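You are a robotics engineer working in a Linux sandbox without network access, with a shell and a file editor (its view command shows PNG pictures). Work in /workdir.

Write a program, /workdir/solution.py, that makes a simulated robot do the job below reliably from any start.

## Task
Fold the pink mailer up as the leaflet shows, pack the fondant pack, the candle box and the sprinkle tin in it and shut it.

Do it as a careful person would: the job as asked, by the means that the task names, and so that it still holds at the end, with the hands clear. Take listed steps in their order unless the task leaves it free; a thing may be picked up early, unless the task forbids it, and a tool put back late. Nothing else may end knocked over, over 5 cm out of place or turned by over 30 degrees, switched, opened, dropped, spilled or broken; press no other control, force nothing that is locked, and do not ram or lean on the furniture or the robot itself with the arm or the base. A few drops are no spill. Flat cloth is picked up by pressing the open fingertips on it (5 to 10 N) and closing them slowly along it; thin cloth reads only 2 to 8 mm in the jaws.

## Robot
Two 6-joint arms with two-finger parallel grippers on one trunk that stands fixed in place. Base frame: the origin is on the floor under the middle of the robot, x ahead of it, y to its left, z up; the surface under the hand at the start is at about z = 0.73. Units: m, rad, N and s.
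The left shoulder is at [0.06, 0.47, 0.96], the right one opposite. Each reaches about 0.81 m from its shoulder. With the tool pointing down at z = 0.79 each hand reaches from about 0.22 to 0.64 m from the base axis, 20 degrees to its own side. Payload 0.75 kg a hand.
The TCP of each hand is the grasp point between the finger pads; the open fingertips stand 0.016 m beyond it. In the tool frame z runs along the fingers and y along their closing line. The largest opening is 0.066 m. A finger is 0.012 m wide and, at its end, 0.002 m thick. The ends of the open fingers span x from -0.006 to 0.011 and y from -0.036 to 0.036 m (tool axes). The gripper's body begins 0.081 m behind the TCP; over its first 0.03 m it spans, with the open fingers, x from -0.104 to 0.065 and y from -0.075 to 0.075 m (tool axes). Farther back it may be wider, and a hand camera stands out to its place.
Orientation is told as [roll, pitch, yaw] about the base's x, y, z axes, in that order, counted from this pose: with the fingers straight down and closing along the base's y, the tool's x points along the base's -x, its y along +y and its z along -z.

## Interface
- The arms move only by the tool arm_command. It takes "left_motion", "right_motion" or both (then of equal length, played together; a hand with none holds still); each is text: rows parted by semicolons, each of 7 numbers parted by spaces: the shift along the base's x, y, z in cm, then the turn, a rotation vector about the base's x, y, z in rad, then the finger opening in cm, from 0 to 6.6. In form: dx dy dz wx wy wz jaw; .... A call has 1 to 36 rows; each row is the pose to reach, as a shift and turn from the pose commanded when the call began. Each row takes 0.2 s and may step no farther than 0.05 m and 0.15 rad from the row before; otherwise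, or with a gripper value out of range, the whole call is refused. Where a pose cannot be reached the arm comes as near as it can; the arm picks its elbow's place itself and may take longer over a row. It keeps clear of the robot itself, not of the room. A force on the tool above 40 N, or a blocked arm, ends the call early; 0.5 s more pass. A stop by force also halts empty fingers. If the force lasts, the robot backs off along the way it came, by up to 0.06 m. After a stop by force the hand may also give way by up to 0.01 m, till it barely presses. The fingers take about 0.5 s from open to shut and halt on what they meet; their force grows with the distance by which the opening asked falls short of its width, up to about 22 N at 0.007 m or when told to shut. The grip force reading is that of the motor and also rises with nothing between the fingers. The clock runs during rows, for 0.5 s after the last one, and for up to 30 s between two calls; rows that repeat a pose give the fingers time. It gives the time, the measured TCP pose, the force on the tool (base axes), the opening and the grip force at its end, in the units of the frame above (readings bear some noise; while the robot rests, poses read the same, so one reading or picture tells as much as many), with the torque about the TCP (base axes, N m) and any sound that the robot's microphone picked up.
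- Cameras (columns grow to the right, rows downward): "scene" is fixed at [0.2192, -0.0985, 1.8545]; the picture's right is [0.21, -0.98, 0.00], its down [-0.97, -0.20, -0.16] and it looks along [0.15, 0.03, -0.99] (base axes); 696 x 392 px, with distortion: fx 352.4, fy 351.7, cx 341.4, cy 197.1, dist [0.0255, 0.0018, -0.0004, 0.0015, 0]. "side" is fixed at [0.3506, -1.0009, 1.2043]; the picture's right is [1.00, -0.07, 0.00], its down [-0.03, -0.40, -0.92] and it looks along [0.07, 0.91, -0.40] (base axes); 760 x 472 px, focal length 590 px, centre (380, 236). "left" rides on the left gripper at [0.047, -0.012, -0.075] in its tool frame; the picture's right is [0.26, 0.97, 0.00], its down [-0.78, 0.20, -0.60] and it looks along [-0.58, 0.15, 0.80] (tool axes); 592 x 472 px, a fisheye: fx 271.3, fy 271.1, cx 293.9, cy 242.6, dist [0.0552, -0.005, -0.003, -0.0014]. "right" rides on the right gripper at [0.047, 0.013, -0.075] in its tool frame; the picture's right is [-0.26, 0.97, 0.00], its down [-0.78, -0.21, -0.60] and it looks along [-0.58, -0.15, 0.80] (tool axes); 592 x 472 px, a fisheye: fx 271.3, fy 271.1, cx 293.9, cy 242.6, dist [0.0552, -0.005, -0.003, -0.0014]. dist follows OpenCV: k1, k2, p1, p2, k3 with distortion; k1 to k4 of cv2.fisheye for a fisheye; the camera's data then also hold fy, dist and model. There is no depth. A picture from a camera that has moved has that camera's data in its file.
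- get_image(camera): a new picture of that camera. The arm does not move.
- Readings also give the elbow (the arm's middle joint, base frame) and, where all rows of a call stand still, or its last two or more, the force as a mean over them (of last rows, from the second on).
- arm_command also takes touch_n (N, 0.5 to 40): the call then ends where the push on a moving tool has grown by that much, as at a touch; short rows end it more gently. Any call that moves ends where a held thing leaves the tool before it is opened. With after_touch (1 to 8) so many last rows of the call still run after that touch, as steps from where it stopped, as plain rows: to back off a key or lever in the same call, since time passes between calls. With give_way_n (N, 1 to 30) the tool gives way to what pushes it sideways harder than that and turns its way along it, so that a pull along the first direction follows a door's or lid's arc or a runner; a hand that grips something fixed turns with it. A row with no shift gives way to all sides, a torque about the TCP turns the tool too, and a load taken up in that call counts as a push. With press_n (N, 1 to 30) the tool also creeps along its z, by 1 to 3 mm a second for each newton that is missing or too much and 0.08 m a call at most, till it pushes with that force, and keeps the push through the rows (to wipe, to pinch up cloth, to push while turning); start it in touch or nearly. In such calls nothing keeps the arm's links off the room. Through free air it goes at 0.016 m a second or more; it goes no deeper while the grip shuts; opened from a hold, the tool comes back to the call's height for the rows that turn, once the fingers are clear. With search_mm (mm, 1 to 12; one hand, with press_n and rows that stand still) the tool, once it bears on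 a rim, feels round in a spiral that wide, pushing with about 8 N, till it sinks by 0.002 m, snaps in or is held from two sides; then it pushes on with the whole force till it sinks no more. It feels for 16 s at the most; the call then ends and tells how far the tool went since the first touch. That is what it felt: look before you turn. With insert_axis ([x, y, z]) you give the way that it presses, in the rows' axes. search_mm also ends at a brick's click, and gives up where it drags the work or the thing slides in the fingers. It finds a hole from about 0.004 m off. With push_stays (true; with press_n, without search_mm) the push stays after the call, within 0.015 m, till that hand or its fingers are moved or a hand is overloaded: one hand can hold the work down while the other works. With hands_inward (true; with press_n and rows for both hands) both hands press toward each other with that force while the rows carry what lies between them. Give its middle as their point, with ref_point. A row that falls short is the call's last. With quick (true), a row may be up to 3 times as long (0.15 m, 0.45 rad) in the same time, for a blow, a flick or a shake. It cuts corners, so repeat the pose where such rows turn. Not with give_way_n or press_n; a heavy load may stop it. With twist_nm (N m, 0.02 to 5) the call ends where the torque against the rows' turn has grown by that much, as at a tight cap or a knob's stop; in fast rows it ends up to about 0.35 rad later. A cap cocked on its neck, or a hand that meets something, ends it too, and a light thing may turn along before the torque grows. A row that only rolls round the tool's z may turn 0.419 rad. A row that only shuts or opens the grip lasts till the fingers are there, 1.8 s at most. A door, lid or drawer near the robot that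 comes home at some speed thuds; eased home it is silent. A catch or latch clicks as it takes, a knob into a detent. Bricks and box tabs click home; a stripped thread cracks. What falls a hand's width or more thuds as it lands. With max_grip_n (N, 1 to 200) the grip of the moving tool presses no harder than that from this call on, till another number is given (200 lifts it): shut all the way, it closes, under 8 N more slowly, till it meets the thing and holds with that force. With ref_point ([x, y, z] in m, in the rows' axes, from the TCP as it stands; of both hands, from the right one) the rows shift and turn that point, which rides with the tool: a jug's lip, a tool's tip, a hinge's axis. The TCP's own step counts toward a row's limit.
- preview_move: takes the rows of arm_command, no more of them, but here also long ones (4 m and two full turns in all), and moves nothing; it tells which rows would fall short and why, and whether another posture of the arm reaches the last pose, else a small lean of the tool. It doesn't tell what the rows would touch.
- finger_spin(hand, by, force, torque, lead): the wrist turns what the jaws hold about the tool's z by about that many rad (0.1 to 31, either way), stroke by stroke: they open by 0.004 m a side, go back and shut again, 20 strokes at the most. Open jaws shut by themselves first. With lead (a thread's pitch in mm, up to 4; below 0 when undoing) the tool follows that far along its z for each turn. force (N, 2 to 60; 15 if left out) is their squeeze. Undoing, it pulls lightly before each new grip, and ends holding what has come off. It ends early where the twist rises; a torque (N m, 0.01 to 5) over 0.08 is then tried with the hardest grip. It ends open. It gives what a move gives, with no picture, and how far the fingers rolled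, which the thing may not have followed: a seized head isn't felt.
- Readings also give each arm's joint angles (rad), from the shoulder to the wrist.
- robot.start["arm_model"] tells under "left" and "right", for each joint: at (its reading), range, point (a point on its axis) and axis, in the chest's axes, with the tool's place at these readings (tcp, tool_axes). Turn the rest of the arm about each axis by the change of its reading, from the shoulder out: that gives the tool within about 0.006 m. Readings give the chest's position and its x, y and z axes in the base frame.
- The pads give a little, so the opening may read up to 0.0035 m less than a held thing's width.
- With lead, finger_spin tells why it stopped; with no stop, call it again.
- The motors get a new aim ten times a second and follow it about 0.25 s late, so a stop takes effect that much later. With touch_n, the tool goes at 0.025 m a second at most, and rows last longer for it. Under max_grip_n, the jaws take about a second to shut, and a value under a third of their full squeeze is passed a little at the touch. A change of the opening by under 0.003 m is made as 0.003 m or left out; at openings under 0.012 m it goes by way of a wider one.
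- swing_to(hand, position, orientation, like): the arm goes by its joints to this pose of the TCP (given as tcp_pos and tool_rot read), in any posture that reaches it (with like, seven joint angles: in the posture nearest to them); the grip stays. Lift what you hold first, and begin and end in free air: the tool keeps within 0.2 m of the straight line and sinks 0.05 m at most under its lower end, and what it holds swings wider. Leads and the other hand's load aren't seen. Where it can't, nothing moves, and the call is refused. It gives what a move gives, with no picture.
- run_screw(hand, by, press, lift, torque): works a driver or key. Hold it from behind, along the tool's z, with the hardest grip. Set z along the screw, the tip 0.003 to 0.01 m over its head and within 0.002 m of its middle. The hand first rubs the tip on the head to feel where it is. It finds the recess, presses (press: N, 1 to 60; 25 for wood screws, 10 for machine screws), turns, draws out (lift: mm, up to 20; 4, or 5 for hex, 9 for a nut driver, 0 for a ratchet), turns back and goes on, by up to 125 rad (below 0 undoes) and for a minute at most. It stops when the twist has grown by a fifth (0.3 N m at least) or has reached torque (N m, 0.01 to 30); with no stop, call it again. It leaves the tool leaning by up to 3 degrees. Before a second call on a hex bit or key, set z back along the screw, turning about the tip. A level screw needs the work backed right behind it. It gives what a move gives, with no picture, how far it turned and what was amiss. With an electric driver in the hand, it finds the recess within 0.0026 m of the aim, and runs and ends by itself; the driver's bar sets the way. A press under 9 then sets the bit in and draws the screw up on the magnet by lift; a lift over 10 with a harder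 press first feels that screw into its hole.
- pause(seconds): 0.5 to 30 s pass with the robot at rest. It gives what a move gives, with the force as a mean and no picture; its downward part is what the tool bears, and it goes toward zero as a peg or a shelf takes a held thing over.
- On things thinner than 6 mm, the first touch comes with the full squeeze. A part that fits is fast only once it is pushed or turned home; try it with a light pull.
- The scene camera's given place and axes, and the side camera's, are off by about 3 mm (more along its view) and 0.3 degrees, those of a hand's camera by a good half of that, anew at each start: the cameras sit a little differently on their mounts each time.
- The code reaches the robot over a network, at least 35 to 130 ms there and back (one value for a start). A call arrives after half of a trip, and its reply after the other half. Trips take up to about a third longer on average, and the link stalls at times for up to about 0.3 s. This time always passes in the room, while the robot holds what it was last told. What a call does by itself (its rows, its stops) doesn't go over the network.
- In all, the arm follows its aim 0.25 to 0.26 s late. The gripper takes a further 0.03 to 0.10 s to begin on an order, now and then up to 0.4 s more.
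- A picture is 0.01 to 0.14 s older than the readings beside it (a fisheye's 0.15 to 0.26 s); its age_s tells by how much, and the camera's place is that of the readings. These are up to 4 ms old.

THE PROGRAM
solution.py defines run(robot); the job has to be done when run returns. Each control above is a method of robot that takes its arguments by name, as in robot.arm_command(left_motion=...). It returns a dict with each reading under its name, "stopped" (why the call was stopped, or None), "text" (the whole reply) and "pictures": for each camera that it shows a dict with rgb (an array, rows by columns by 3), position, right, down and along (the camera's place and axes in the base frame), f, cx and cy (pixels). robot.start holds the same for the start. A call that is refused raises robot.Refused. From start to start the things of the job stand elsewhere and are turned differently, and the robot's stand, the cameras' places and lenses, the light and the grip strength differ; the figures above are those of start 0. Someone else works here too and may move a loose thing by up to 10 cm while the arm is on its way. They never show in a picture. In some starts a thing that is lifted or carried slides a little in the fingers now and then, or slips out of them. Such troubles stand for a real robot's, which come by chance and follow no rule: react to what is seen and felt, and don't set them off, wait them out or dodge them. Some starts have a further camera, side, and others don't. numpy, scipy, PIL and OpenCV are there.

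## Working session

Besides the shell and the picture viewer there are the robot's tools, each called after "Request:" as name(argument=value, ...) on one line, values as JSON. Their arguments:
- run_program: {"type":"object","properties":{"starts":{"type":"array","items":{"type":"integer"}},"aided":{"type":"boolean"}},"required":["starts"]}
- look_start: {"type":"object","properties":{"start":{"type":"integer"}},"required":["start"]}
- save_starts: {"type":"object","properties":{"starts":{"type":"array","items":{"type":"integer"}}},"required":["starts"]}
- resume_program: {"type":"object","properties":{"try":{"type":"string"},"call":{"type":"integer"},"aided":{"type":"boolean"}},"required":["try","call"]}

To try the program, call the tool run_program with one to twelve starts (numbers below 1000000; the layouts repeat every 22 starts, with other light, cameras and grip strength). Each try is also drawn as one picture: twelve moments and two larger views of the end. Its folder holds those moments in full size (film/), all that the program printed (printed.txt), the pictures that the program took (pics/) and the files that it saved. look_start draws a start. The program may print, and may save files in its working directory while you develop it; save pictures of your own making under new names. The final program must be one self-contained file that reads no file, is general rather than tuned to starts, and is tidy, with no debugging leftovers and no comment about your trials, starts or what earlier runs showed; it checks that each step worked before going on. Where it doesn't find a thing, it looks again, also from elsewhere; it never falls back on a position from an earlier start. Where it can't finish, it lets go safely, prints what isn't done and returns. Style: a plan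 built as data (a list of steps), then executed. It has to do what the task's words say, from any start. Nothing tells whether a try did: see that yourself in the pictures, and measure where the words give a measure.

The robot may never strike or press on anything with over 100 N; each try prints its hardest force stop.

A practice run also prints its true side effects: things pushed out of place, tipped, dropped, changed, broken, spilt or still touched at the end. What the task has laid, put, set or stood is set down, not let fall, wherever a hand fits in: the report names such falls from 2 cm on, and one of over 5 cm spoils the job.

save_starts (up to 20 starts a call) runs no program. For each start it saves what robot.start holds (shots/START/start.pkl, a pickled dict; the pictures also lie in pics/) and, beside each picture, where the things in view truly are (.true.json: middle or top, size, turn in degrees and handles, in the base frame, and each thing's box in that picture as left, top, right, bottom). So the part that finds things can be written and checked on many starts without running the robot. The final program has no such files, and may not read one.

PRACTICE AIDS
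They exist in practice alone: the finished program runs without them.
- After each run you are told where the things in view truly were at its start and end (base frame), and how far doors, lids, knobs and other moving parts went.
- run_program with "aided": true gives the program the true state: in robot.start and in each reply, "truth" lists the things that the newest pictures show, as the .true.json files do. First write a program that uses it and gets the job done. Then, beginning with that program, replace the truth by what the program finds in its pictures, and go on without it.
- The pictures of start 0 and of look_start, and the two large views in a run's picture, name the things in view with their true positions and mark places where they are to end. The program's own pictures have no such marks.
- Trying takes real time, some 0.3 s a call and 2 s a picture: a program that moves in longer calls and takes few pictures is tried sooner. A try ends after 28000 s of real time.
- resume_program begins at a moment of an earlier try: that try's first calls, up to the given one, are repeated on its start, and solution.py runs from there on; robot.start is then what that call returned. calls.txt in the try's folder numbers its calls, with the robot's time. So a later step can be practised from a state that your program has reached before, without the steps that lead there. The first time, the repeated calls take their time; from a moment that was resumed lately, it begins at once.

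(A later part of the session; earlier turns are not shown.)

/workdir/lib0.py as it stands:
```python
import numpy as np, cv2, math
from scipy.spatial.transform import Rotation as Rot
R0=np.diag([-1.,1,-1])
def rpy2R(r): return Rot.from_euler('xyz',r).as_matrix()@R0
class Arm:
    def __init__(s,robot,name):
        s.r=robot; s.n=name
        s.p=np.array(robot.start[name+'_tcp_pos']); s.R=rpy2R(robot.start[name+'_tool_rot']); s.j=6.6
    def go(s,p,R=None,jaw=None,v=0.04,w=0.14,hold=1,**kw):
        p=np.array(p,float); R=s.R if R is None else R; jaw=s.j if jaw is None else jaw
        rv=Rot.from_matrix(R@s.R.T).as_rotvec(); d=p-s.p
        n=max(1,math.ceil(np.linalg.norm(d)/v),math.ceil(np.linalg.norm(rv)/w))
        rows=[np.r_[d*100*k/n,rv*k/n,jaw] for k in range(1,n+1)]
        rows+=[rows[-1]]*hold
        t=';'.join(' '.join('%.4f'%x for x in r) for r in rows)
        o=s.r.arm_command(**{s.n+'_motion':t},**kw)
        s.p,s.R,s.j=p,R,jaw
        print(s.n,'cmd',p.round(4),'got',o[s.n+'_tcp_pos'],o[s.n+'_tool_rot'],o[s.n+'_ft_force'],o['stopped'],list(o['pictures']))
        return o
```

Request:
run_program(starts=[0])

```text
start 0: the program ran to its end; ended at 33 s after 29 calls; force stops 0; side effects: none; picture: runs/004_start0/film.png
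truly, at the start (base frame, m): pink mailer middle [0.299, -0.285, 0.731], turned -95.0 degrees; fondant pack middle [0.292, 0.153, 0.746], turned 178.0 degrees; pink mailer inside top [0.303, -0.286, 0.733], turned -95.0 degrees; candle box middle [0.297, 0.063, 0.746], turned -173.0 degrees; sprinkle tin middle [0.287, 0.243, 0.746], turned -177.0 degrees; pink mailer back wall middle [0.395, -0.293, 0.731], turned to -0.0 degrees (shut 90.0, open 0.0); pink mailer left inner wall middle [0.317, -0.077, 0.731], turned to 0.0 degrees (shut 90.0, open 0.0); goods board middle [0.292, 0.153, 0.734], turned -177.0 degrees; pink mailer right back ear middle [0.383, -0.409, 0.731], turned to 0.0 degrees (shut 90.0, open 0.0); pink mailer lid middle [0.488, -0.301, 0.731], turned to -0.0 degrees (shut 90.0, open 0.0); pink mailer left wall top middle [0.314, -0.116, 0.731], turned to 0.0 degrees (shut 90.0, open 0.0); pink mailer right lid wing middle [0.479, -0.41, 0.731], turned to 0.0 degrees (shut 90.0, open 0.0); pink mailer right outer wall middle [0.288, -0.415, 0.731], turned to -0.0 degrees (shut 90.0, open 0.0); pink mailer left back ear middle [0.403, -0.177, 0.731], turned to 0.0 degrees (shut 90.0, open 0.0); pink mailer left outer wall middle [0.31, -0.156, 0.731], turned to -0.0 degrees (shut 90.0, open 0.0); pink mailer right wall top middle [0.285, -0.455, 0.731], turned to 0.0 degrees (shut 90.0, open 0.0)
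truly, at the end (base frame, m): pink mailer middle [0.299, -0.285, 0.731], turned -95.0 degrees; fondant pack middle [0.292, 0.153, 0.746], turned 178.0 degrees; pink mailer inside top [0.303, -0.286, 0.733], turned -95.0 degrees; candle box middle [0.297, 0.063, 0.746], turned -173.0 degrees; sprinkle tin middle [0.287, 0.243, 0.746], turned -177.0 degrees; pink mailer back wall middle [0.395, -0.293, 0.731], turned to -0.0 degrees (shut 90.0, open 0.0); pink mailer left back ear middle [0.403, -0.177, 0.731], turned to 0.0 degrees (shut 90.0, open 0.0); pink mailer left outer wall middle [0.31, -0.156, 0.731], turned to -0.0 degrees (shut 90.0, open 0.0); pink mailer front wall middle [0.204, -0.277, 0.731], turned to 0.0 degrees (shut 90.0, open 0.0); pink mailer lid middle [0.488, -0.301, 0.731], turned to -0.0 degrees (shut 90.0, open 0.0); pink mailer left wall top middle [0.314, -0.116, 0.731], turned to 0.0 degrees (shut 90.0, open 0.0); pink mailer right back ear middle [0.383, -0.409, 0.731], turned to 0.0 degrees (shut 90.0, open 0.0); pink mailer left lid wing middle [0.497, -0.192, 0.731], turned to 0.0 degrees (shut 90.0, open 0.0); pink mailer left front ear middle [0.215, -0.161, 0.731], turned to -0.0 degrees (shut 90.0, open 0.0); pink mailer right outer wall middle [0.288, -0.415, 0.731], turned to -0.0 degrees (shut 90.0, open 0.0); pink mailer left inner wall middle [0.317, -0.077, 0.731], turned to 0.0 degrees (shut 90.0, open 0.0)
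truly, parts that move: pink mailer back wall turns from 90 (shut) to 0 (open) degrees: -0 at the start, -0 to -0 on the way, -0 at the end; pink mailer left inner wall turns from 90 (shut) to 0 (open) degrees: 0 at the start, 0 to 0 on the way, 0 at the end; pink mailer right back ear turns from 90 (shut) to 0 (open) degrees: 0 at the start, 0 to 0 on the way, 0 at the end; pink mailer lid turns from 90 (shut) to 0 (open) degrees: -0 at the start, -0 to -0 on the way, -0 at the end; pink mailer left wall top turns from 90 (shut) to 0 (open) degrees: 0 at the start, 0 to 0 on the way, 0 at the end; pink mailer right lid wing turns from 90 (shut) to 0 (open) degrees: 0 at the start, 0 to 0 on the way, 0 at the end; pink mailer right outer wall turns from 90 (shut) to 0 (open) degrees: -0 at the start, -0 to -0 on the way, -0 at the end; pink mailer left back ear turns from 90 (shut) to 0 (open) degrees: 0 at the start, 0 to 0 on the way, 0 at the end
left cmd [0.3  0.4  1.04] got [0.3001, 0.3984, 1.0469] [0.0, 0.01, -0.006] [8.3, -4.1, 3.3] None []
right cmd [ 0.37 -0.6   0.95] got [0.3682, -0.5983, 0.9533] [0.014, -0.003, 0.0] [-3.1, 1.0, 1.5] None []
right cmd [ 0.37 -0.6   0.95] got [0.366, -0.598, 0.9512] [0.023, -0.025, 1.559] [-7.0, 3.6, -2.0] None []
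right cmd [ 0.37 -0.6   0.95] got [0.3659, -0.5983, 0.9508] [0.028, -0.026, 1.562] [-7.0, 3.0, -0.9] None []
right cmd [ 0.37 -0.6   0.95] got [0.367, -0.5994, 0.949] [-0.016, -0.007, -1.568] [-1.8, -0.7, -2.4] None []
right cmd [ 0.37 -0.6   0.95] got [0.3674, -0.5983, 0.9491] [0.016, 0.007, -0.012] [1.8, -0.7, -0.2] None []
right cmd [ 0.36 -0.29  0.95] got [0.3582, -0.2918, 0.9507] [0.0, 0.592, 0.0] [-10.1, -4.2, -1.1] None []
right cmd [ 0.42 -0.29  0.88] got [0.4155, -0.2903, 0.8805] [-0.005, 0.599, -0.008] [-11.6, -4.2, 1.2] None []
right cmd [ 0.3  -0.42  0.83] got [0.2994, -0.4183, 0.8313] [0.007, 0.402, 0.0] [8.0, 1.5, -3.9] None []
right cmd [ 0.3  -0.15  0.83] got [0.2959, -0.1552, 0.8297] [-0.003, 0.391, 0.003] [-6.2, -8.5, 2.4] None []
right cmd [ 0.42 -0.15  0.83] got [0.4153, -0.1523, 0.8293] [-0.005, 0.396, -0.011] [-12.1, -9.1, 1.3] None []
right cmd [ 0.42 -0.42  0.83] got [0.4175, -0.419, 0.8258] [0.004, 0.41, -0.007] [11.5, 2.3, -4.8] None []
right cmd [ 0.35 -0.25  0.8 ] got [0.3464, -0.2521, 0.7961] [-0.002, 0.007, 0.0] [8.0, 5.7, -5.5] None []
0.3 every row is in reach
0.27 every row is in reach
0.25 every row is in reach
0.23 right hand would fall short: row 1 (row 1: the arm would meet the robot's body; short by 0.011 m and 0.0 rad; no clear posture reaches the last pose from here; it does with the tool turned by [-0.192, 0.192, 0.0] rad about the base axes)
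0.2 right hand would fall short: row 1 (row 1: the arm would meet the robot's body; short by 0.034 m and 0.0 rad; no clear posture reaches the last pose from here; it does with the tool turned by [0.0, 0.262, 0.0] rad about the base axes)
```

```bash
cd /workdir; d=$(ls -d runs/* | tail -1); echo $d; ls $d/pics; cd $d/pics; python3 -c "
import cv2,glob,numpy as np
f=sorted(glob.glob('*side.png'))[1:]
ims=[cv2.imread(x)[0:330,180:600] for x in f]
ims=[cv2.resize((255*(i/255.)**0.55).astype(np.uint8),None,fx=1.8,fy=1.8,interpolation=cv2.INTER_CUBIC) for i in ims]
cv2.imwrite('/workdir/v/a.png',np.vstack([np.hstack(ims[0:2]),np.hstack(ims[2:4])]))
"
```

```text
runs/004_start0
000_left.json
000_left.png
000_right.json
000_right.png
000_scene.json
000_scene.png
000_side.json
000_side.png
004_side.json
004_side.png
006_side.json
006_side.png
009_side.json
009_side.png
010_right.json
010_right.png
013_side.json
013_side.png
017_right.json
017_right.png
019_right.json
019_right.png
021_right.json
021_right.png
024_right.json
024_right.png
026_right.json
026_right.png
028_right.json
028_right.png
```

View /workdir/v/a.png

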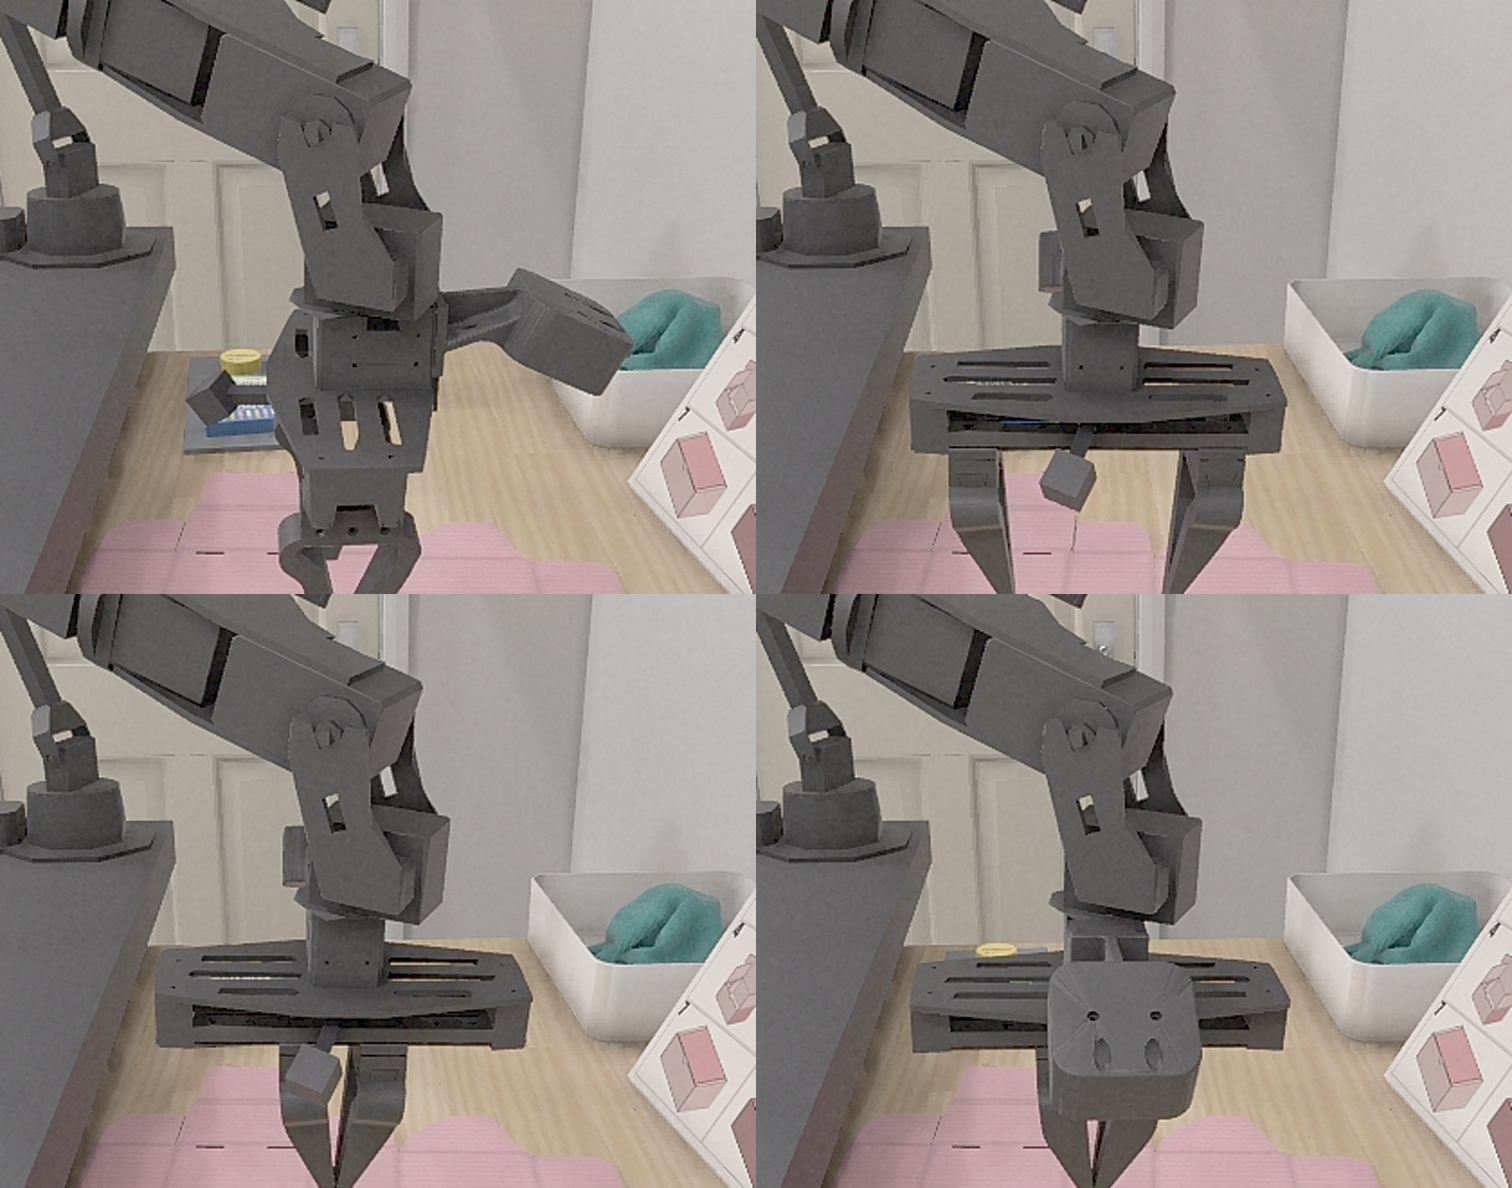

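```bash
cd /workdir; cat > camlib.py <<'E'
import numpy as np, cv2, json
from scipy.spatial.transform import Rotation as Rot
def loadpic(path):
    d=json.load(open(path[:-4]+'.json')); d={k:(np.array(v) if isinstance(v,list) else v) for k,v in d.items()}
    d['rgb']=cv2.imread(path)[:,:,::-1].copy(); return d
def camR(p):
    R=np.array([p['right'],p['down'],p['along']],float).T
    u,_,v=np.linalg.svd(R); return u@v
def projc(p,Q):
    x,y,z=Q[...,0],Q[...,1],Q[...,2]; m=p.get('model'); fx=p['f']; fy=p.get('fy',fx)
    if m=='fisheye':
        r=np.hypot(x,y)+1e-12; t=np.arctan2(r,z); k=p['dist']; t2=t*t
        td=t*(1+t2*(k[0]+t2*(k[1]+t2*(k[2]+t2*k[3])))); a,b=td*x/r,td*y/r
    else:
        a,b=x/z,y/z
        if m=='radial':
            k1,k2,p1,p2,k3=p['dist']; r2=a*a+b*b; s=1+r2*(k1+r2*(k2+r2*k3))
            a,b=a*s+2*p1*a*b+p2*(r2+2*a*a),b*s+p1*(r2+2*b*b)+2*p2*a*b
    return np.stack([fx*a+p['cx'],fy*b+p['cy']],-1)
def proj(p,P,R=None,t=None):
    R=camR(p) if R is None else R; t=p['position'] if t is None else t
    return projc(p,(np.asarray(P,float)-t)@R)
def rectify(p,c,a,u0,u1,v0,v1,res=0.0005,z=0.733,R=None,t=None):
    u=np.arange(u1,u0,-res); v=np.arange(v1,v0,-res); V,U=np.meshgrid(v,u)
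    P=np.stack([c[0]+U*np.cos(a)-V*np.sin(a),c[1]+U*np.sin(a)+V*np.cos(a),U*0+z],-1)
    q=proj(p,P,R,t).astype(np.float32)
    return cv2.remap(p['rgb'],q[...,0],q[...,1],cv2.INTER_CUBIC)
E
python3 - <<'E'
from camlib import *
p=loadpic('shots/9/pics/000_side.png')
im=rectify(p,(0.438,-0.268),np.radians(-29),-0.16,0.34,-0.28,0.28,0.0004)
im=np.clip(im*1.3,0,255).astype(np.uint8)
for u in np.arange(-0.15,0.34,0.05):
    y=int((0.34-u)/0.0004); cv2.line(im,(0,y),(20,y),(0,0,255),1); cv2.putText(im,'%.2f'%u,(22,y+4),0,0.45,(0,0,255),1)
for v in np.arange(-0.25,0.28,0.05):
    x=int((0.28-v)/0.0004); cv2.line(im,(x,0),(x,20),(0,0,255),1); cv2.putText(im,'%.2f'%v,(x-15,34),0,0.45,(0,0,255),1)
cv2.imwrite('v/a.png',im[:,:,::-1])
E
```

```text
(no output)
```

View /workdir/v/a.png

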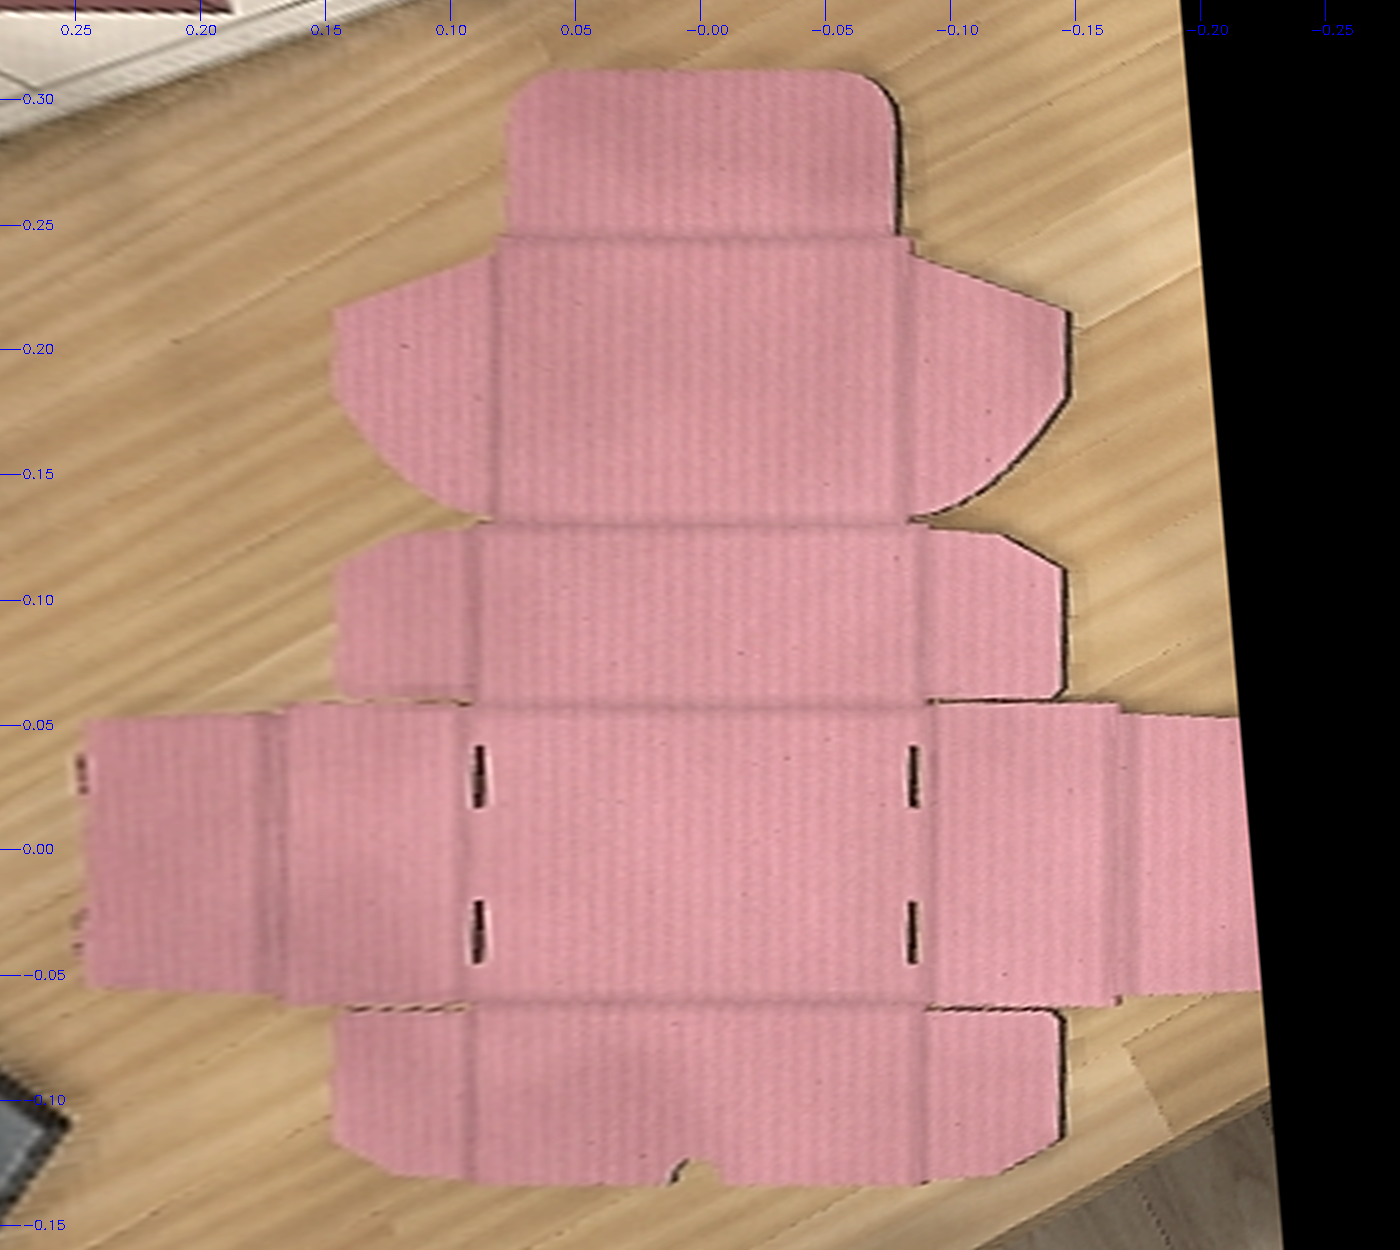

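```bash
cd /workdir
python3 - <<'E'
from camlib import *
ims=[]
for s in range(22):
    p=loadpic(f'shots/{s}/pics/000_scene.png')
    im=rectify(p,(0,0),0,0.05,0.95,-0.7,0.5,0.0035)
    def px(x,y): return int((0.5-y)/0.0035),int((0.95-x)/0.0035)
    for sy in (0.47,-0.47): cv2.circle(im,px(0.06,sy),int(0.6/0.0035),(255,255,0),1)
    for x in (0.2,0.4,0.6): 
        for y in (-0.4,-0.2,0,0.2): cv2.circle(im,px(x,y),1,(255,0,0),-1)
    cv2.putText(im,str(s),(5,20),0,0.7,(255,255,0),2)
    ims.append(im)
ims+=[ims[0]*0]*3
cv2.imwrite('v/a.png',np.vstack([np.hstack(ims[i*5:i*5+5]) for i in range(5)])[:,:,::-1])
E
```

```text
(no output)
```

View /workdir/v/a.png

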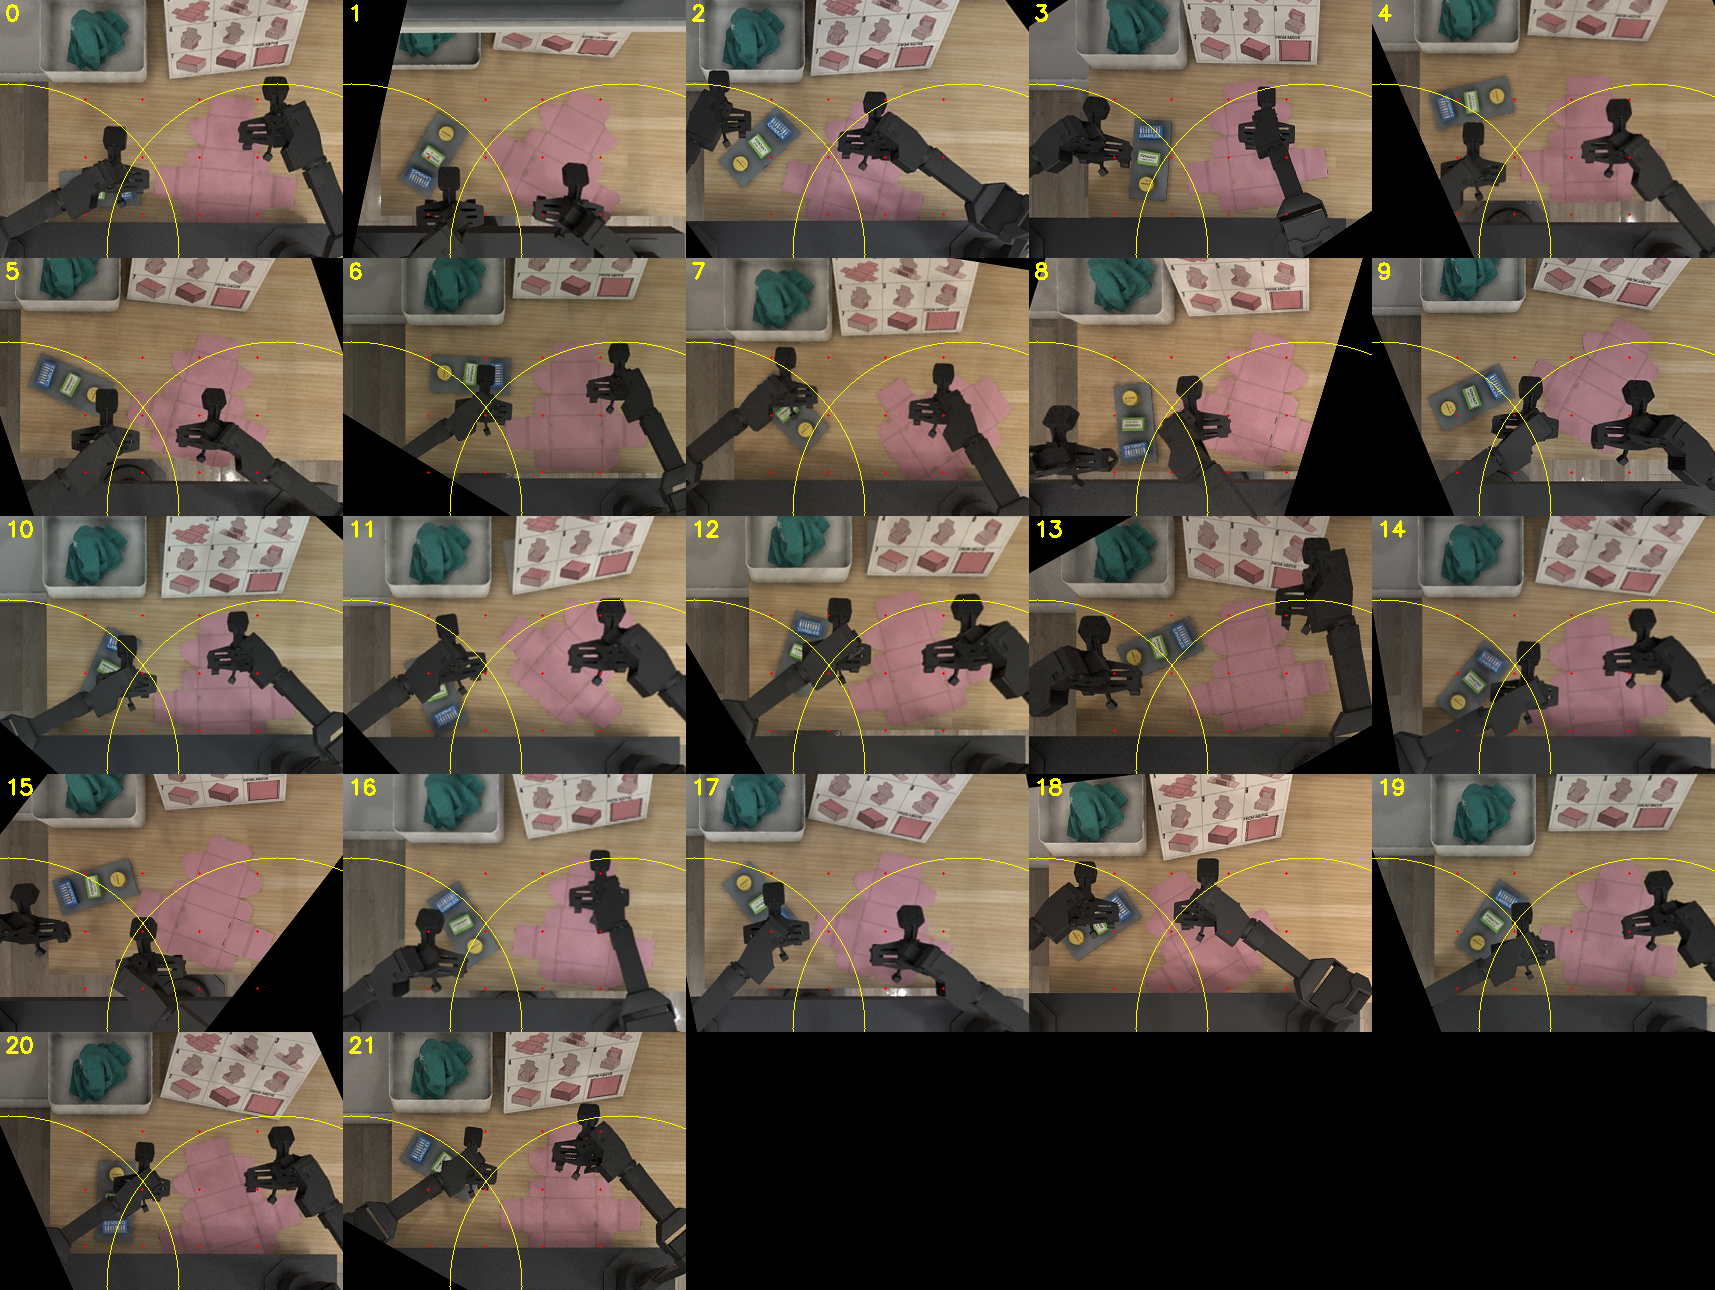

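```bash
cd /workdir; cat > lib1.py <<'E'
import numpy as np, cv2, math, json, os, pickle
from scipy.spatial.transform import Rotation as Rot
np.set_printoptions(precision=4,suppress=True,linewidth=200)
R0=np.diag([-1.,1,-1]); D=math.pi/180; TAB=0.730
def A(*x): return np.array(x,float)
def unit(v): v=np.asarray(v,float); return v/np.linalg.norm(v)
def rpy2R(r): return Rot.from_euler('xyz',r).as_matrix()@R0
def rot(ax,deg): return Rot.from_rotvec(unit(ax)*deg*D).as_matrix()
def tool(az,tilt,roll=0):
    """fingers point toward azimuth az, tilt from straight down; roll 0: closing line level, fisheye below."""
    return rot((0,0,1),az)@rot((0,1,0),-tilt)@rot((0,0,1),roll)@R0
class Rig:
    def __init__(s,robot):
        s.r=robot; s.o=robot.start; s.T={}
        s.c={h:[np.array(s.o[h+'_tcp_pos']),rpy2R(s.o[h+'_tool_rot']),s.o[h+'_finger_gap']] for h in ('left','right')}
        s.note(robot.start)
    def note(s,o):
        for t in o.get('truth',[]): s.T[t['name'].replace('pink mailer ','')]=t
    def tip(s,h): return np.array(s.o[h+'_tcp_pos'])+0.016*rpy2R(s.o[h+'_tool_rot'])[:,2]
    def ctip(s,h): return s.c[h][0]+0.016*s.c[h][1][:,2]
    def move(s,v=0.04,w=0.14,hold=0,kw={},quiet=False,**paths):
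        """paths: hand -> list of (tip, R, jaw), None = keep; lists of both hands have equal length."""
        rows={h:[] for h in paths}; cur={h:[s.ctip(h),s.c[h][1],s.c[h][2]] for h in paths}
        for i in range(len(next(iter(paths.values())))):
            n=1; seg={}
            for h in paths:
                t=list(paths[h][i])+[None]*2; t=[cur[h][k] if t[k] is None else t[k] for k in range(3)]; t[0]=np.array(t[0],float)
                rv=Rot.from_matrix(t[1]@cur[h][1].T).as_rotvec(); seg[h]=(t,rv)
                n=max(n,math.ceil(np.linalg.norm(t[0]-cur[h][0])/v-1e-6),math.ceil(np.linalg.norm(rv)/w-1e-6))
            for h in paths:
                t,rv=seg[h]; c=cur[h]
                for k in range(1,n+1):
                    f=k/n; R=Rot.from_rotvec(rv*f).as_matrix()@c[1]
                    rows[h].append([c[0]+(t[0]-c[0])*f-0.016*R[:,2],R,c[2]+(t[2]-c[2])*f])
                cur[h]=t
        for h in paths: rows[h]+=[rows[h][-1]]*hold
        while rows[h]:
            n=min(36,len(rows[h]))
            for g in paths:
                for k in range(n):
                    if Rot.from_matrix(rows[g][k][1]@s.c[g][1].T).magnitude()>2.6: n=k; break
            a={}
            for g in paths:
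                a[g+'_motion']=';'.join(' '.join('%.4f'%x for x in np.r_[(p-s.c[g][0])*100,Rot.from_matrix(R@s.c[g][1].T).as_rotvec(),min(6.6,max(0,j*100))]) for p,R,j in rows[g][:n])
            s.o=s.r.arm_command(**a,**kw)
            for g in paths:
                s.c[g]=rows[g][n-1]; rows[g]=rows[g][n:]
            if s.o['stopped']:
                print('STOP',s.o['stopped'])
                for g in paths: s.c[g]=[np.array(s.o[g+'_tcp_pos']),rpy2R(s.o[g+'_tool_rot']),s.c[g][2]]
                break
        if not quiet:
            for g in paths: print('%5.1f'%s.o['time_s'],g[0],'tip',s.tip(g),'err',((s.tip(g)-s.ctip(g))*1000).round(0),'F',s.o[g+'_ft_force'],'gap',s.o[g+'_finger_gap'],[l for l in s.o['text'].split('\n') if 'ound' in l or 'short' in l] or '')
        return s.o
    def pic(s,*cams):
        seen={}
        for c in cams:
            o=s.r.get_image(camera=c); s.note(o)
            for t in o.get('truth',[]): seen[t['name'].replace('pink mailer ','')]=t
        m=s.T.get('pink mailer')
        if m: print('   M',m['centre'],m['yaw'],m['tilt'],{''.join(w[0] for w in k.split()) if k!='lid' else k:round(t['now']) for k,t in sorted(seen.items()) if abs(t.get('now',0))>0.6})
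        return o['pictures'][cams[-1]]
    def frame(s):
        m=s.T['pink mailer']; s.c0=A(m['centre'][0],m['centre'][1],TAB); s.a=m['yaw']+90; s.Rm=rot((0,0,1),s.a)
    def P(s,u,v,w): return s.c0+s.Rm@A(u,v,w)
E
cat > mont.py <<'E'
import sys,glob,cv2,numpy as np
# usage: mont.py pattern cols scale [x0 y0 x1 y1] [run]  (env R=run dir, I=python slice)
import os
d=os.environ.get('R') or sorted(glob.glob('/workdir/runs/*'),key=lambda x:int(os.path.basename(x).split('_')[0]))[-1]
f=sorted(sum([glob.glob(d+'/pics/*%s.png'%p) for p in sys.argv[1].split(',')],[]),key=lambda x:int(os.path.basename(x).split('_')[0]))
f=[x for x in f if not os.path.basename(x).startswith('000')]
if os.environ.get('I'): f=eval('f[%s]'%os.environ['I']) if ':' in os.environ['I'] else [f[i] for i in eval(os.environ['I']+',')]
cols=int(sys.argv[2]); sc=float(sys.argv[3]); ims=[]
for x in f:
    i=cv2.imread(x); hand=x.endswith('left.png') or x.endswith('right.png')
    if hand: i=cv2.rotate(i,cv2.ROTATE_180)
    elif len(sys.argv)>7: a=[int(k) for k in sys.argv[4:8]]; i=i[a[1]:a[3],a[0]:a[2]]
    i=cv2.resize((255*(i/255.)**0.75).astype(np.uint8),None,fx=sc,fy=sc,interpolation=cv2.INTER_AREA if sc<1 else cv2.INTER_CUBIC)
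    if ims and i.shape!=ims[0].shape:
        H,W=ims[0].shape[:2]; k=min(H/i.shape[0],W/i.shape[1]); i=cv2.resize(i,None,fx=k,fy=k,interpolation=cv2.INTER_AREA)[:H,:W]; o=ims[0]*0; o[:i.shape[0],:i.shape[1]]=i; i=o
    cv2.putText(i,os.path.basename(x)[:-4],(3,14),0,0.5,(0,255,255),1); ims.append(i)
while len(ims)%cols: ims.append(ims[0]*0)
o=np.vstack([np.hstack(ims[k:k+cols]) for k in range(0,len(ims),cols)]); cv2.imwrite('/workdir/v/a.png',o); print(d,o.shape)
E
cat > last.sh <<'E'
d=$(ls -d /workdir/runs/* | sort -V | tail -1); cat $d/printed.txt
E
cat lib1.py > solution.py; cat >> solution.py <<'E'
def run(robot):
    g=Rig(robot); g.frame()
    g.move(left=[(A(0.33,0.25,0.95),tool(-60,20),0)],right=[(g.P(0,0,0.1),tool(g.a,0),0.066)])
    # drag
    g.move(right=[(g.P(0,0,0.015),)]); g.move(right=[(g.P(0,0,-0.008),)],v=0.008); g.pic('side')
    g.move(right=[(A(0.36,-0.12,TAB-0.008),tool(0,0))],v=0.015,w=0.05); g.pic('side')
    g.move(right=[(A(0.36,-0.12,TAB+0.1),)]); g.pic('side','scene'); g.frame()
    # scoop at right inner wall, free blank
    g.move(right=[(g.P(0,-0.27,0.05),tool(g.a+90,45,0),0)])
    g.move(right=[(g.P(0,-0.27,-0.004),)],v=0.01); g.pic('side')
    g.move(right=[(g.P(0,-0.225,-0.004),)],v=0.008); g.pic('side','right')
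    g.move(right=[(g.P(0,-0.21,0.03),)],v=0.008); g.pic('side','right')
    g.move(right=[(g.P(0,-0.29,0.05),)]); g.pic('scene');g.frame()
    # pin with left
    g.move(left=[(g.P(0,0,0.1),tool(-63,40),0)]); g.move(left=[(g.P(0,0,0.015),)]); g.move(left=[(g.P(0,0,-0.015),)],v=0.008)
    g.move(right=[(g.P(0,-0.265,0.02),)]); g.move(right=[(g.P(0,-0.265,-0.004),)],v=0.01); g.pic('side')
    g.move(right=[(g.P(0,-0.23,-0.004),)],v=0.005); g.pic('side','right')
    g.move(right=[(g.P(0,-0.225,0.02),)],v=0.005); g.pic('side','right')
    g.move(right=[(g.P(0,-0.19,0.03),)],v=0.01); g.pic('side','right')
    g.move(right=[(g.P(0,-0.13,0.035),)],v=0.01); g.pic('side','right')
    g.move(right=[(g.P(0,-0.10,0.05),)],v=0.01); g.pic('side','right')
    g.move(right=[(g.P(0,-0.25,0.05),)],v=0.02); g.pic('side','right')
    robot.pause(seconds=10); g.pic('side','right')
E
```

```text
(no output)
```

Request:
run_program(starts=[2], aided=true)

```text
start 2: the program ran to its end; ended at 45 s after 47 calls; force stops 0; side effects: kit box is still touched; picture: runs/005_start2/film.png
truly, at the start (base frame, m): pink mailer middle [0.278, -0.087, 0.731], turned -104.0 degrees; fondant pack middle [0.436, 0.239, 0.746], turned -142.0 degrees; pink mailer inside top [0.282, -0.088, 0.733], turned -104.0 degrees; candle box middle [0.498, 0.173, 0.746], turned -133.0 degrees; sprinkle tin middle [0.375, 0.305, 0.746], turned -137.0 degrees; goods board middle [0.436, 0.239, 0.734], turned -137.0 degrees; pink mailer left back ear middle [0.399, 0.003, 0.731], turned to 0.0 degrees (shut 90.0, open 0.0); pink mailer back wall middle [0.371, -0.111, 0.731], turned to -0.0 degrees (shut 90.0, open 0.0); pink mailer left outer wall middle [0.311, 0.039, 0.731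], turned to -0.0 degrees (shut 90.0, open 0.0); pink mailer left wall top middle [0.321, 0.078, 0.731], turned to 0.0 degrees (shut 90.0, open 0.0); pink mailer left lid wing middle [0.489, -0.028, 0.731], turned to 0.0 degrees (shut 90.0, open 0.0); pink mailer lid middle [0.462, -0.134, 0.731], turned to -0.0 degrees (shut 90.0, open 0.0); pink mailer left inner wall middle [0.33, 0.116, 0.731], turned to 0.0 degrees (shut 90.0, open 0.0); pink mailer left front ear middle [0.216, 0.049, 0.731], turned to -0.0 degrees (shut 90.0, open 0.0); pink mailer front wall middle [0.186, -0.063, 0.731], turned to 0.0 degrees (shut 90.0, open 0.0); pink mailer right back ear middle [0.341, -0.223, 0.731], turned to 0.0 degrees (shut 90.0, open 0.0)
truly, at the end (base frame, m): pink mailer middle [0.329, -0.118, 0.731], turned -102.0 degrees; fondant pack middle [0.436, 0.239, 0.746], turned -142.0 degrees; pink mailer inside top [0.333, -0.119, 0.733], turned -102.0 degrees; candle box middle [0.498, 0.173, 0.746], turned -133.0 degrees; sprinkle tin middle [0.375, 0.305, 0.746], turned -137.0 degrees; pink mailer front wall middle [0.236, -0.099, 0.732], turned to 0.0 degrees (shut 90.0, open 0.0); pink mailer back wall middle [0.423, -0.137, 0.732], turned to 0.0 degrees (shut 90.0, open 0.0); pink mailer right inner wall middle [0.287, -0.323, 0.732], turned to 0.0 degrees (shut 90.0, open 0.0); pink mailer left outer wall middle [0.355, 0.009, 0.732], turned to 0.0 degrees (shut 90.0, open 0.0); pink mailer right wall top middle [0.295, -0.284, 0.731], turned to -0.0 degrees (shut 90.0, open 0.0); pink mailer left front ear middle [0.26, 0.015, 0.732], turned to 0.0 degrees (shut 90.0, open 0.0); pink mailer left back ear middle [0.445, -0.023, 0.732], turned to 0.0 degrees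 (shut 90.0, open 0.0); pink mailer right outer wall middle [0.303, -0.245, 0.732], turned to 0.0 degrees (shut 90.0, open 0.0); pink mailer left wall top middle [0.363, 0.048, 0.732], turned to 0.0 degrees (shut 90.0, open 0.0); pink mailer right front ear middle [0.214, -0.213, 0.732], turned to 0.0 degrees (shut 90.0, open 0.0); pink mailer right back ear middle [0.398, -0.251, 0.732], turned to 0.0 degrees (shut 90.0, open 0.0)
truly, parts that move: pink mailer left back ear turns from 90 (shut) to 0 (open) degrees: 0 at the start, 0 to 0 on the way, 0 at the end; pink mailer back wall turns from 90 (shut) to 0 (open) degrees: -0 at the start, -0 to -0 on the way, 0 at the end; pink mailer left outer wall turns from 90 (shut) to 0 (open) degrees: -0 at the start, -0 to -0 on the way, 0 at the end; pink mailer left wall top turns from 90 (shut) to 0 (open) degrees: 0 at the start, 0 to 0 on the way, 0 at the end; pink mailer left lid wing turns from 90 (shut) to 0 (open) degrees: 0 at the start, 0 to 0 on the way, 0 at the end; pink mailer lid turns from 90 (shut) to 0 (open) degrees: -0 at the start, -0 to -0 on the way, -0 at the end; pink mailer left inner wall turns from 90 (shut) to 0 (open) degrees: 0 at the start, 0 to 0 on the way, 0 at the end; pink mailer left front ear turns from 90 (shut) to 0 (open) degrees: -0 at the start, -0 to -0 on the way, 0 at the end
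 1. -5. -0.] F [6.9, 9.7, -2.4] gap 0.0659 
  3.3 r tip [ 0.2793 -0.0895  0.7554] err [ 1. -2. 10.] F [1.9, 0.7, 3.1] gap 0.0659 
  4.5 r tip [ 0.279  -0.0896  0.7332] err [ 1. -3. 11.] F [-2.7, -5.5, 10.5] gap 0.0653 
   M [0.278, -0.087, 0.731] -104.0 0 {}
  6.3 r tip [ 0.3501 -0.1161  0.7328] err [-10.   4.  11.] F [-8.4, -4.2, 8.0] gap 0.0659 
   M [0.322, -0.101, 0.731] -102.0 0 {}
  7.5 r tip [ 0.3537 -0.1245  0.8226] err [-6. -5. -7.] F [-1.1, -0.5, -5.9] gap 0.0659 
   M [0.322, -0.102, 0.732] -102.0 0 {}
 10.3 r tip [ 0.2621 -0.3635  0.7902] err [-4.  3. 10.] F [-2.9, 1.4, 3.5] gap 0.0 
 11.5 r tip [ 0.2618 -0.3634  0.7718] err [-4.  3. 46.] F [-2.7, 2.3, 6.2] gap 0.0 ["right hand out of reach, approached as far as the arm can: row 3 (row 3: the arm would meet the robot's body; short by 0.007 m and 0.0 rad)"]
   M [0.322, -0.102, 0.732] -102.0 0 {}
 13.3 r tip [ 0.2709 -0.3232  0.7716] err [-4. -1. 46.] F [-3.2, -1.2, 1.5] gap 0.0 
   M [0.322, -0.102, 0.732] -102.0 0 {}
 14.9 r tip [ 0.2742 -0.309   0.801 ] err [-4. -2. 41.] F [-1.2, -1.5, -7.0] gap 0.0 
   M [0.322, -0.102, 0.732] -102.0 0 {}
 16.2 r tip [ 0.2591 -0.383   0.8238] err [-3.  3. 44.] F [1.4, 0.8, -6.3] gap 0.0 
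   M [0.322, -0.102, 0.732] -102.0 0 {}
 18.8 l tip [ 0.32   -0.0947  0.8231] err [-2.  7. -7.] F [-4.3, 10.3, 3.4] gap 0.0 
 19.9 l tip [ 0.3212 -0.0948  0.7387] err [-1.  7. -6.] F [-2.6, 10.8, 6.7] gap 0.0 
 21.2 l tip [ 0.3273 -0.1099  0.7389] err [ 5. -8. 24.] F [-4.2, 12.4, 21.2] gap 0.0 
 22.0 r tip [ 0.2676 -0.3613  0.7972] err [ 1. -0. 47.] F [2.9, -1.9, 3.8] gap 0.0 
 23.1 r tip [ 0.2632 -0.3602  0.7726] err [-4.  1. 47.] F [-2.5, 0.4, 5.3] gap 0.0 
   M [0.329, -0.117, 0.731] -102.0 0 {}
 25.1 r tip [ 0.2709 -0.3276  0.7718] err [-3. -1. 46.] F [-4.5, -1.5, 4.1] gap 0.0 
   M [0.329, -0.117, 0.731] -102.0 0 {}
 26.8 r tip [ 0.2742 -0.3224  0.7926] err [-1. -0. 43.] F [2.3, -2.0, -8.6] gap 0.0 
   M [0.329, -0.117, 0.731] -102.0 0 {}
 28.2 r tip [ 0.2773 -0.2906  0.8002] err [-5. -3. 40.] F [-0.9, -2.2, -6.1] gap 0.0 
   M [0.329, -0.117, 0.731] -102.0 0 {}
 30.3 r tip [ 0.2908 -0.2325  0.8087] err [-4. -3. 44.] F [-5.4, -4.1, 3.4] gap 0.0 
   M [0.329, -0.118, 0.731] -102.0 0 {}
 31.9 r tip [ 0.2963 -0.2049  0.8163] err [-5. -5. 36.] F [-0.5, -2.3, -7.9] gap 0.0 
   M [0.329, -0.118, 0.731] -102.0 0 {}
 34.1 r tip [ 0.2694 -0.3449  0.8231] err [-1.  2. 43.] F [5.9, 1.0, -5.4] gap 0.0 
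   M [0.329, -0.118, 0.731] -102.0 0 {}
   M [0.329, -0.118, 0.731] -102.0 0 {}
```

```bash
cd /workdir; sh last.sh; python3 mont.py side 4 0.6 100 100 700 472
```

```text
  2.2 l tip [0.3334 0.2517 0.9495] err [ 3.  2. -0.] F [7.9, -4.2, 0.7] gap 0.0 
  2.2 r tip [ 0.2788 -0.0916  0.8297] err [ 1. -5. -0.] F [6.9, 9.7, -2.4] gap 0.0659 
  3.3 r tip [ 0.2793 -0.0895  0.7554] err [ 1. -2. 10.] F [1.9, 0.7, 3.1] gap 0.0659 
  4.5 r tip [ 0.279  -0.0896  0.7332] err [ 1. -3. 11.] F [-2.7, -5.5, 10.5] gap 0.0653 
   M [0.278, -0.087, 0.731] -104.0 0 {}
  6.3 r tip [ 0.3501 -0.1161  0.7328] err [-10.   4.  11.] F [-8.4, -4.2, 8.0] gap 0.0659 
   M [0.322, -0.101, 0.731] -102.0 0 {}
  7.5 r tip [ 0.3537 -0.1245  0.8226] err [-6. -5. -7.] F [-1.1, -0.5, -5.9] gap 0.0659 
   M [0.322, -0.102, 0.732] -102.0 0 {}
 10.3 r tip [ 0.2621 -0.3635  0.7902] err [-4.  3. 10.] F [-2.9, 1.4, 3.5] gap 0.0 
 11.5 r tip [ 0.2618 -0.3634  0.7718] err [-4.  3. 46.] F [-2.7, 2.3, 6.2] gap 0.0 ["right hand out of reach, approached as far as the arm can: row 3 (row 3: the arm would meet the robot's body; short by 0.007 m and 0.0 rad)"]
   M [0.322, -0.102, 0.732] -102.0 0 {}
 13.3 r tip [ 0.2709 -0.3232  0.7716] err [-4. -1. 46.] F [-3.2, -1.2, 1.5] gap 0.0 
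   M [0.322, -0.102, 0.732] -102.0 0 {}
 14.9 r tip [ 0.2742 -0.309   0.801 ] err [-4. -2. 41.] F [-1.2, -1.5, -7.0] gap 0.0 
   M [0.322, -0.102, 0.732] -102.0 0 {}
 16.2 r tip [ 0.2591 -0.383   0.8238] err [-3.  3. 44.] F [1.4, 0.8, -6.3] gap 0.0 
   M [0.322, -0.102, 0.732] -102.0 0 {}
 18.8 l tip [ 0.32   -0.0947  0.8231] err [-2.  7. -7.] F [-4.3, 10.3, 3.4] gap 0.0 
 19.9 l tip [ 0.3212 -0.0948  0.7387] err [-1.  7. -6.] F [-2.6, 10.8, 6.7] gap 0.0 
 21.2 l tip [ 0.3273 -0.1099  0.7389] err [ 5. -8. 24.] F [-4.2, 12.4, 21.2] gap 0.0 
 22.0 r tip [ 0.2676 -0.3613  0.7972] err [ 1. -0. 47.] F [2.9, -1.9, 3.8] gap 0.0 
 23.1 r tip [ 0.2632 -0.3602  0.7726] err [-4.  1. 47.] F [-2.5, 0.4, 5.3] gap 0.0 
   M [0.329, -0.117, 0.731] -102.0 0 {}
 25.1 r tip [ 0.2709 -0.3276  0.7718] err [-3. -1. 46.] F [-4.5, -1.5, 4.1] gap 0.0 
   M [0.329, -0.117, 0.731] -102.0 0 {}
 26.8 r tip [ 0.2742 -0.3224  0.7926] err [-1. -0. 43.] F [2.3, -2.0, -8.6] gap 0.0 
   M [0.329, -0.117, 0.731] -102.0 0 {}
 28.2 r tip [ 0.2773 -0.2906  0.8002] err [-5. -3. 40.] F [-0.9, -2.2, -6.1] gap 0.0 
   M [0.329, -0.117, 0.731] -102.0 0 {}
 30.3 r tip [ 0.2908 -0.2325  0.8087] err [-4. -3. 44.] F [-5.4, -4.1, 3.4] gap 0.0 
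   M [0.329, -0.118, 0.731] -102.0 0 {}
 31.9 r tip [ 0.2963 -0.2049  0.8163] err [-5. -5. 36.] F [-0.5, -2.3, -7.9] gap 0.0 
   M [0.329, -0.118, 0.731] -102.0 0 {}
 34.1 r tip [ 0.2694 -0.3449  0.8231] err [-1.  2. 43.] F [5.9, 1.0, -5.4] gap 0.0 
   M [0.329, -0.118, 0.731] -102.0 0 {}
   M [0.329, -0.118, 0.731] -102.0 0 {}
/workdir/runs/005_start2 (892, 1440, 3)
```

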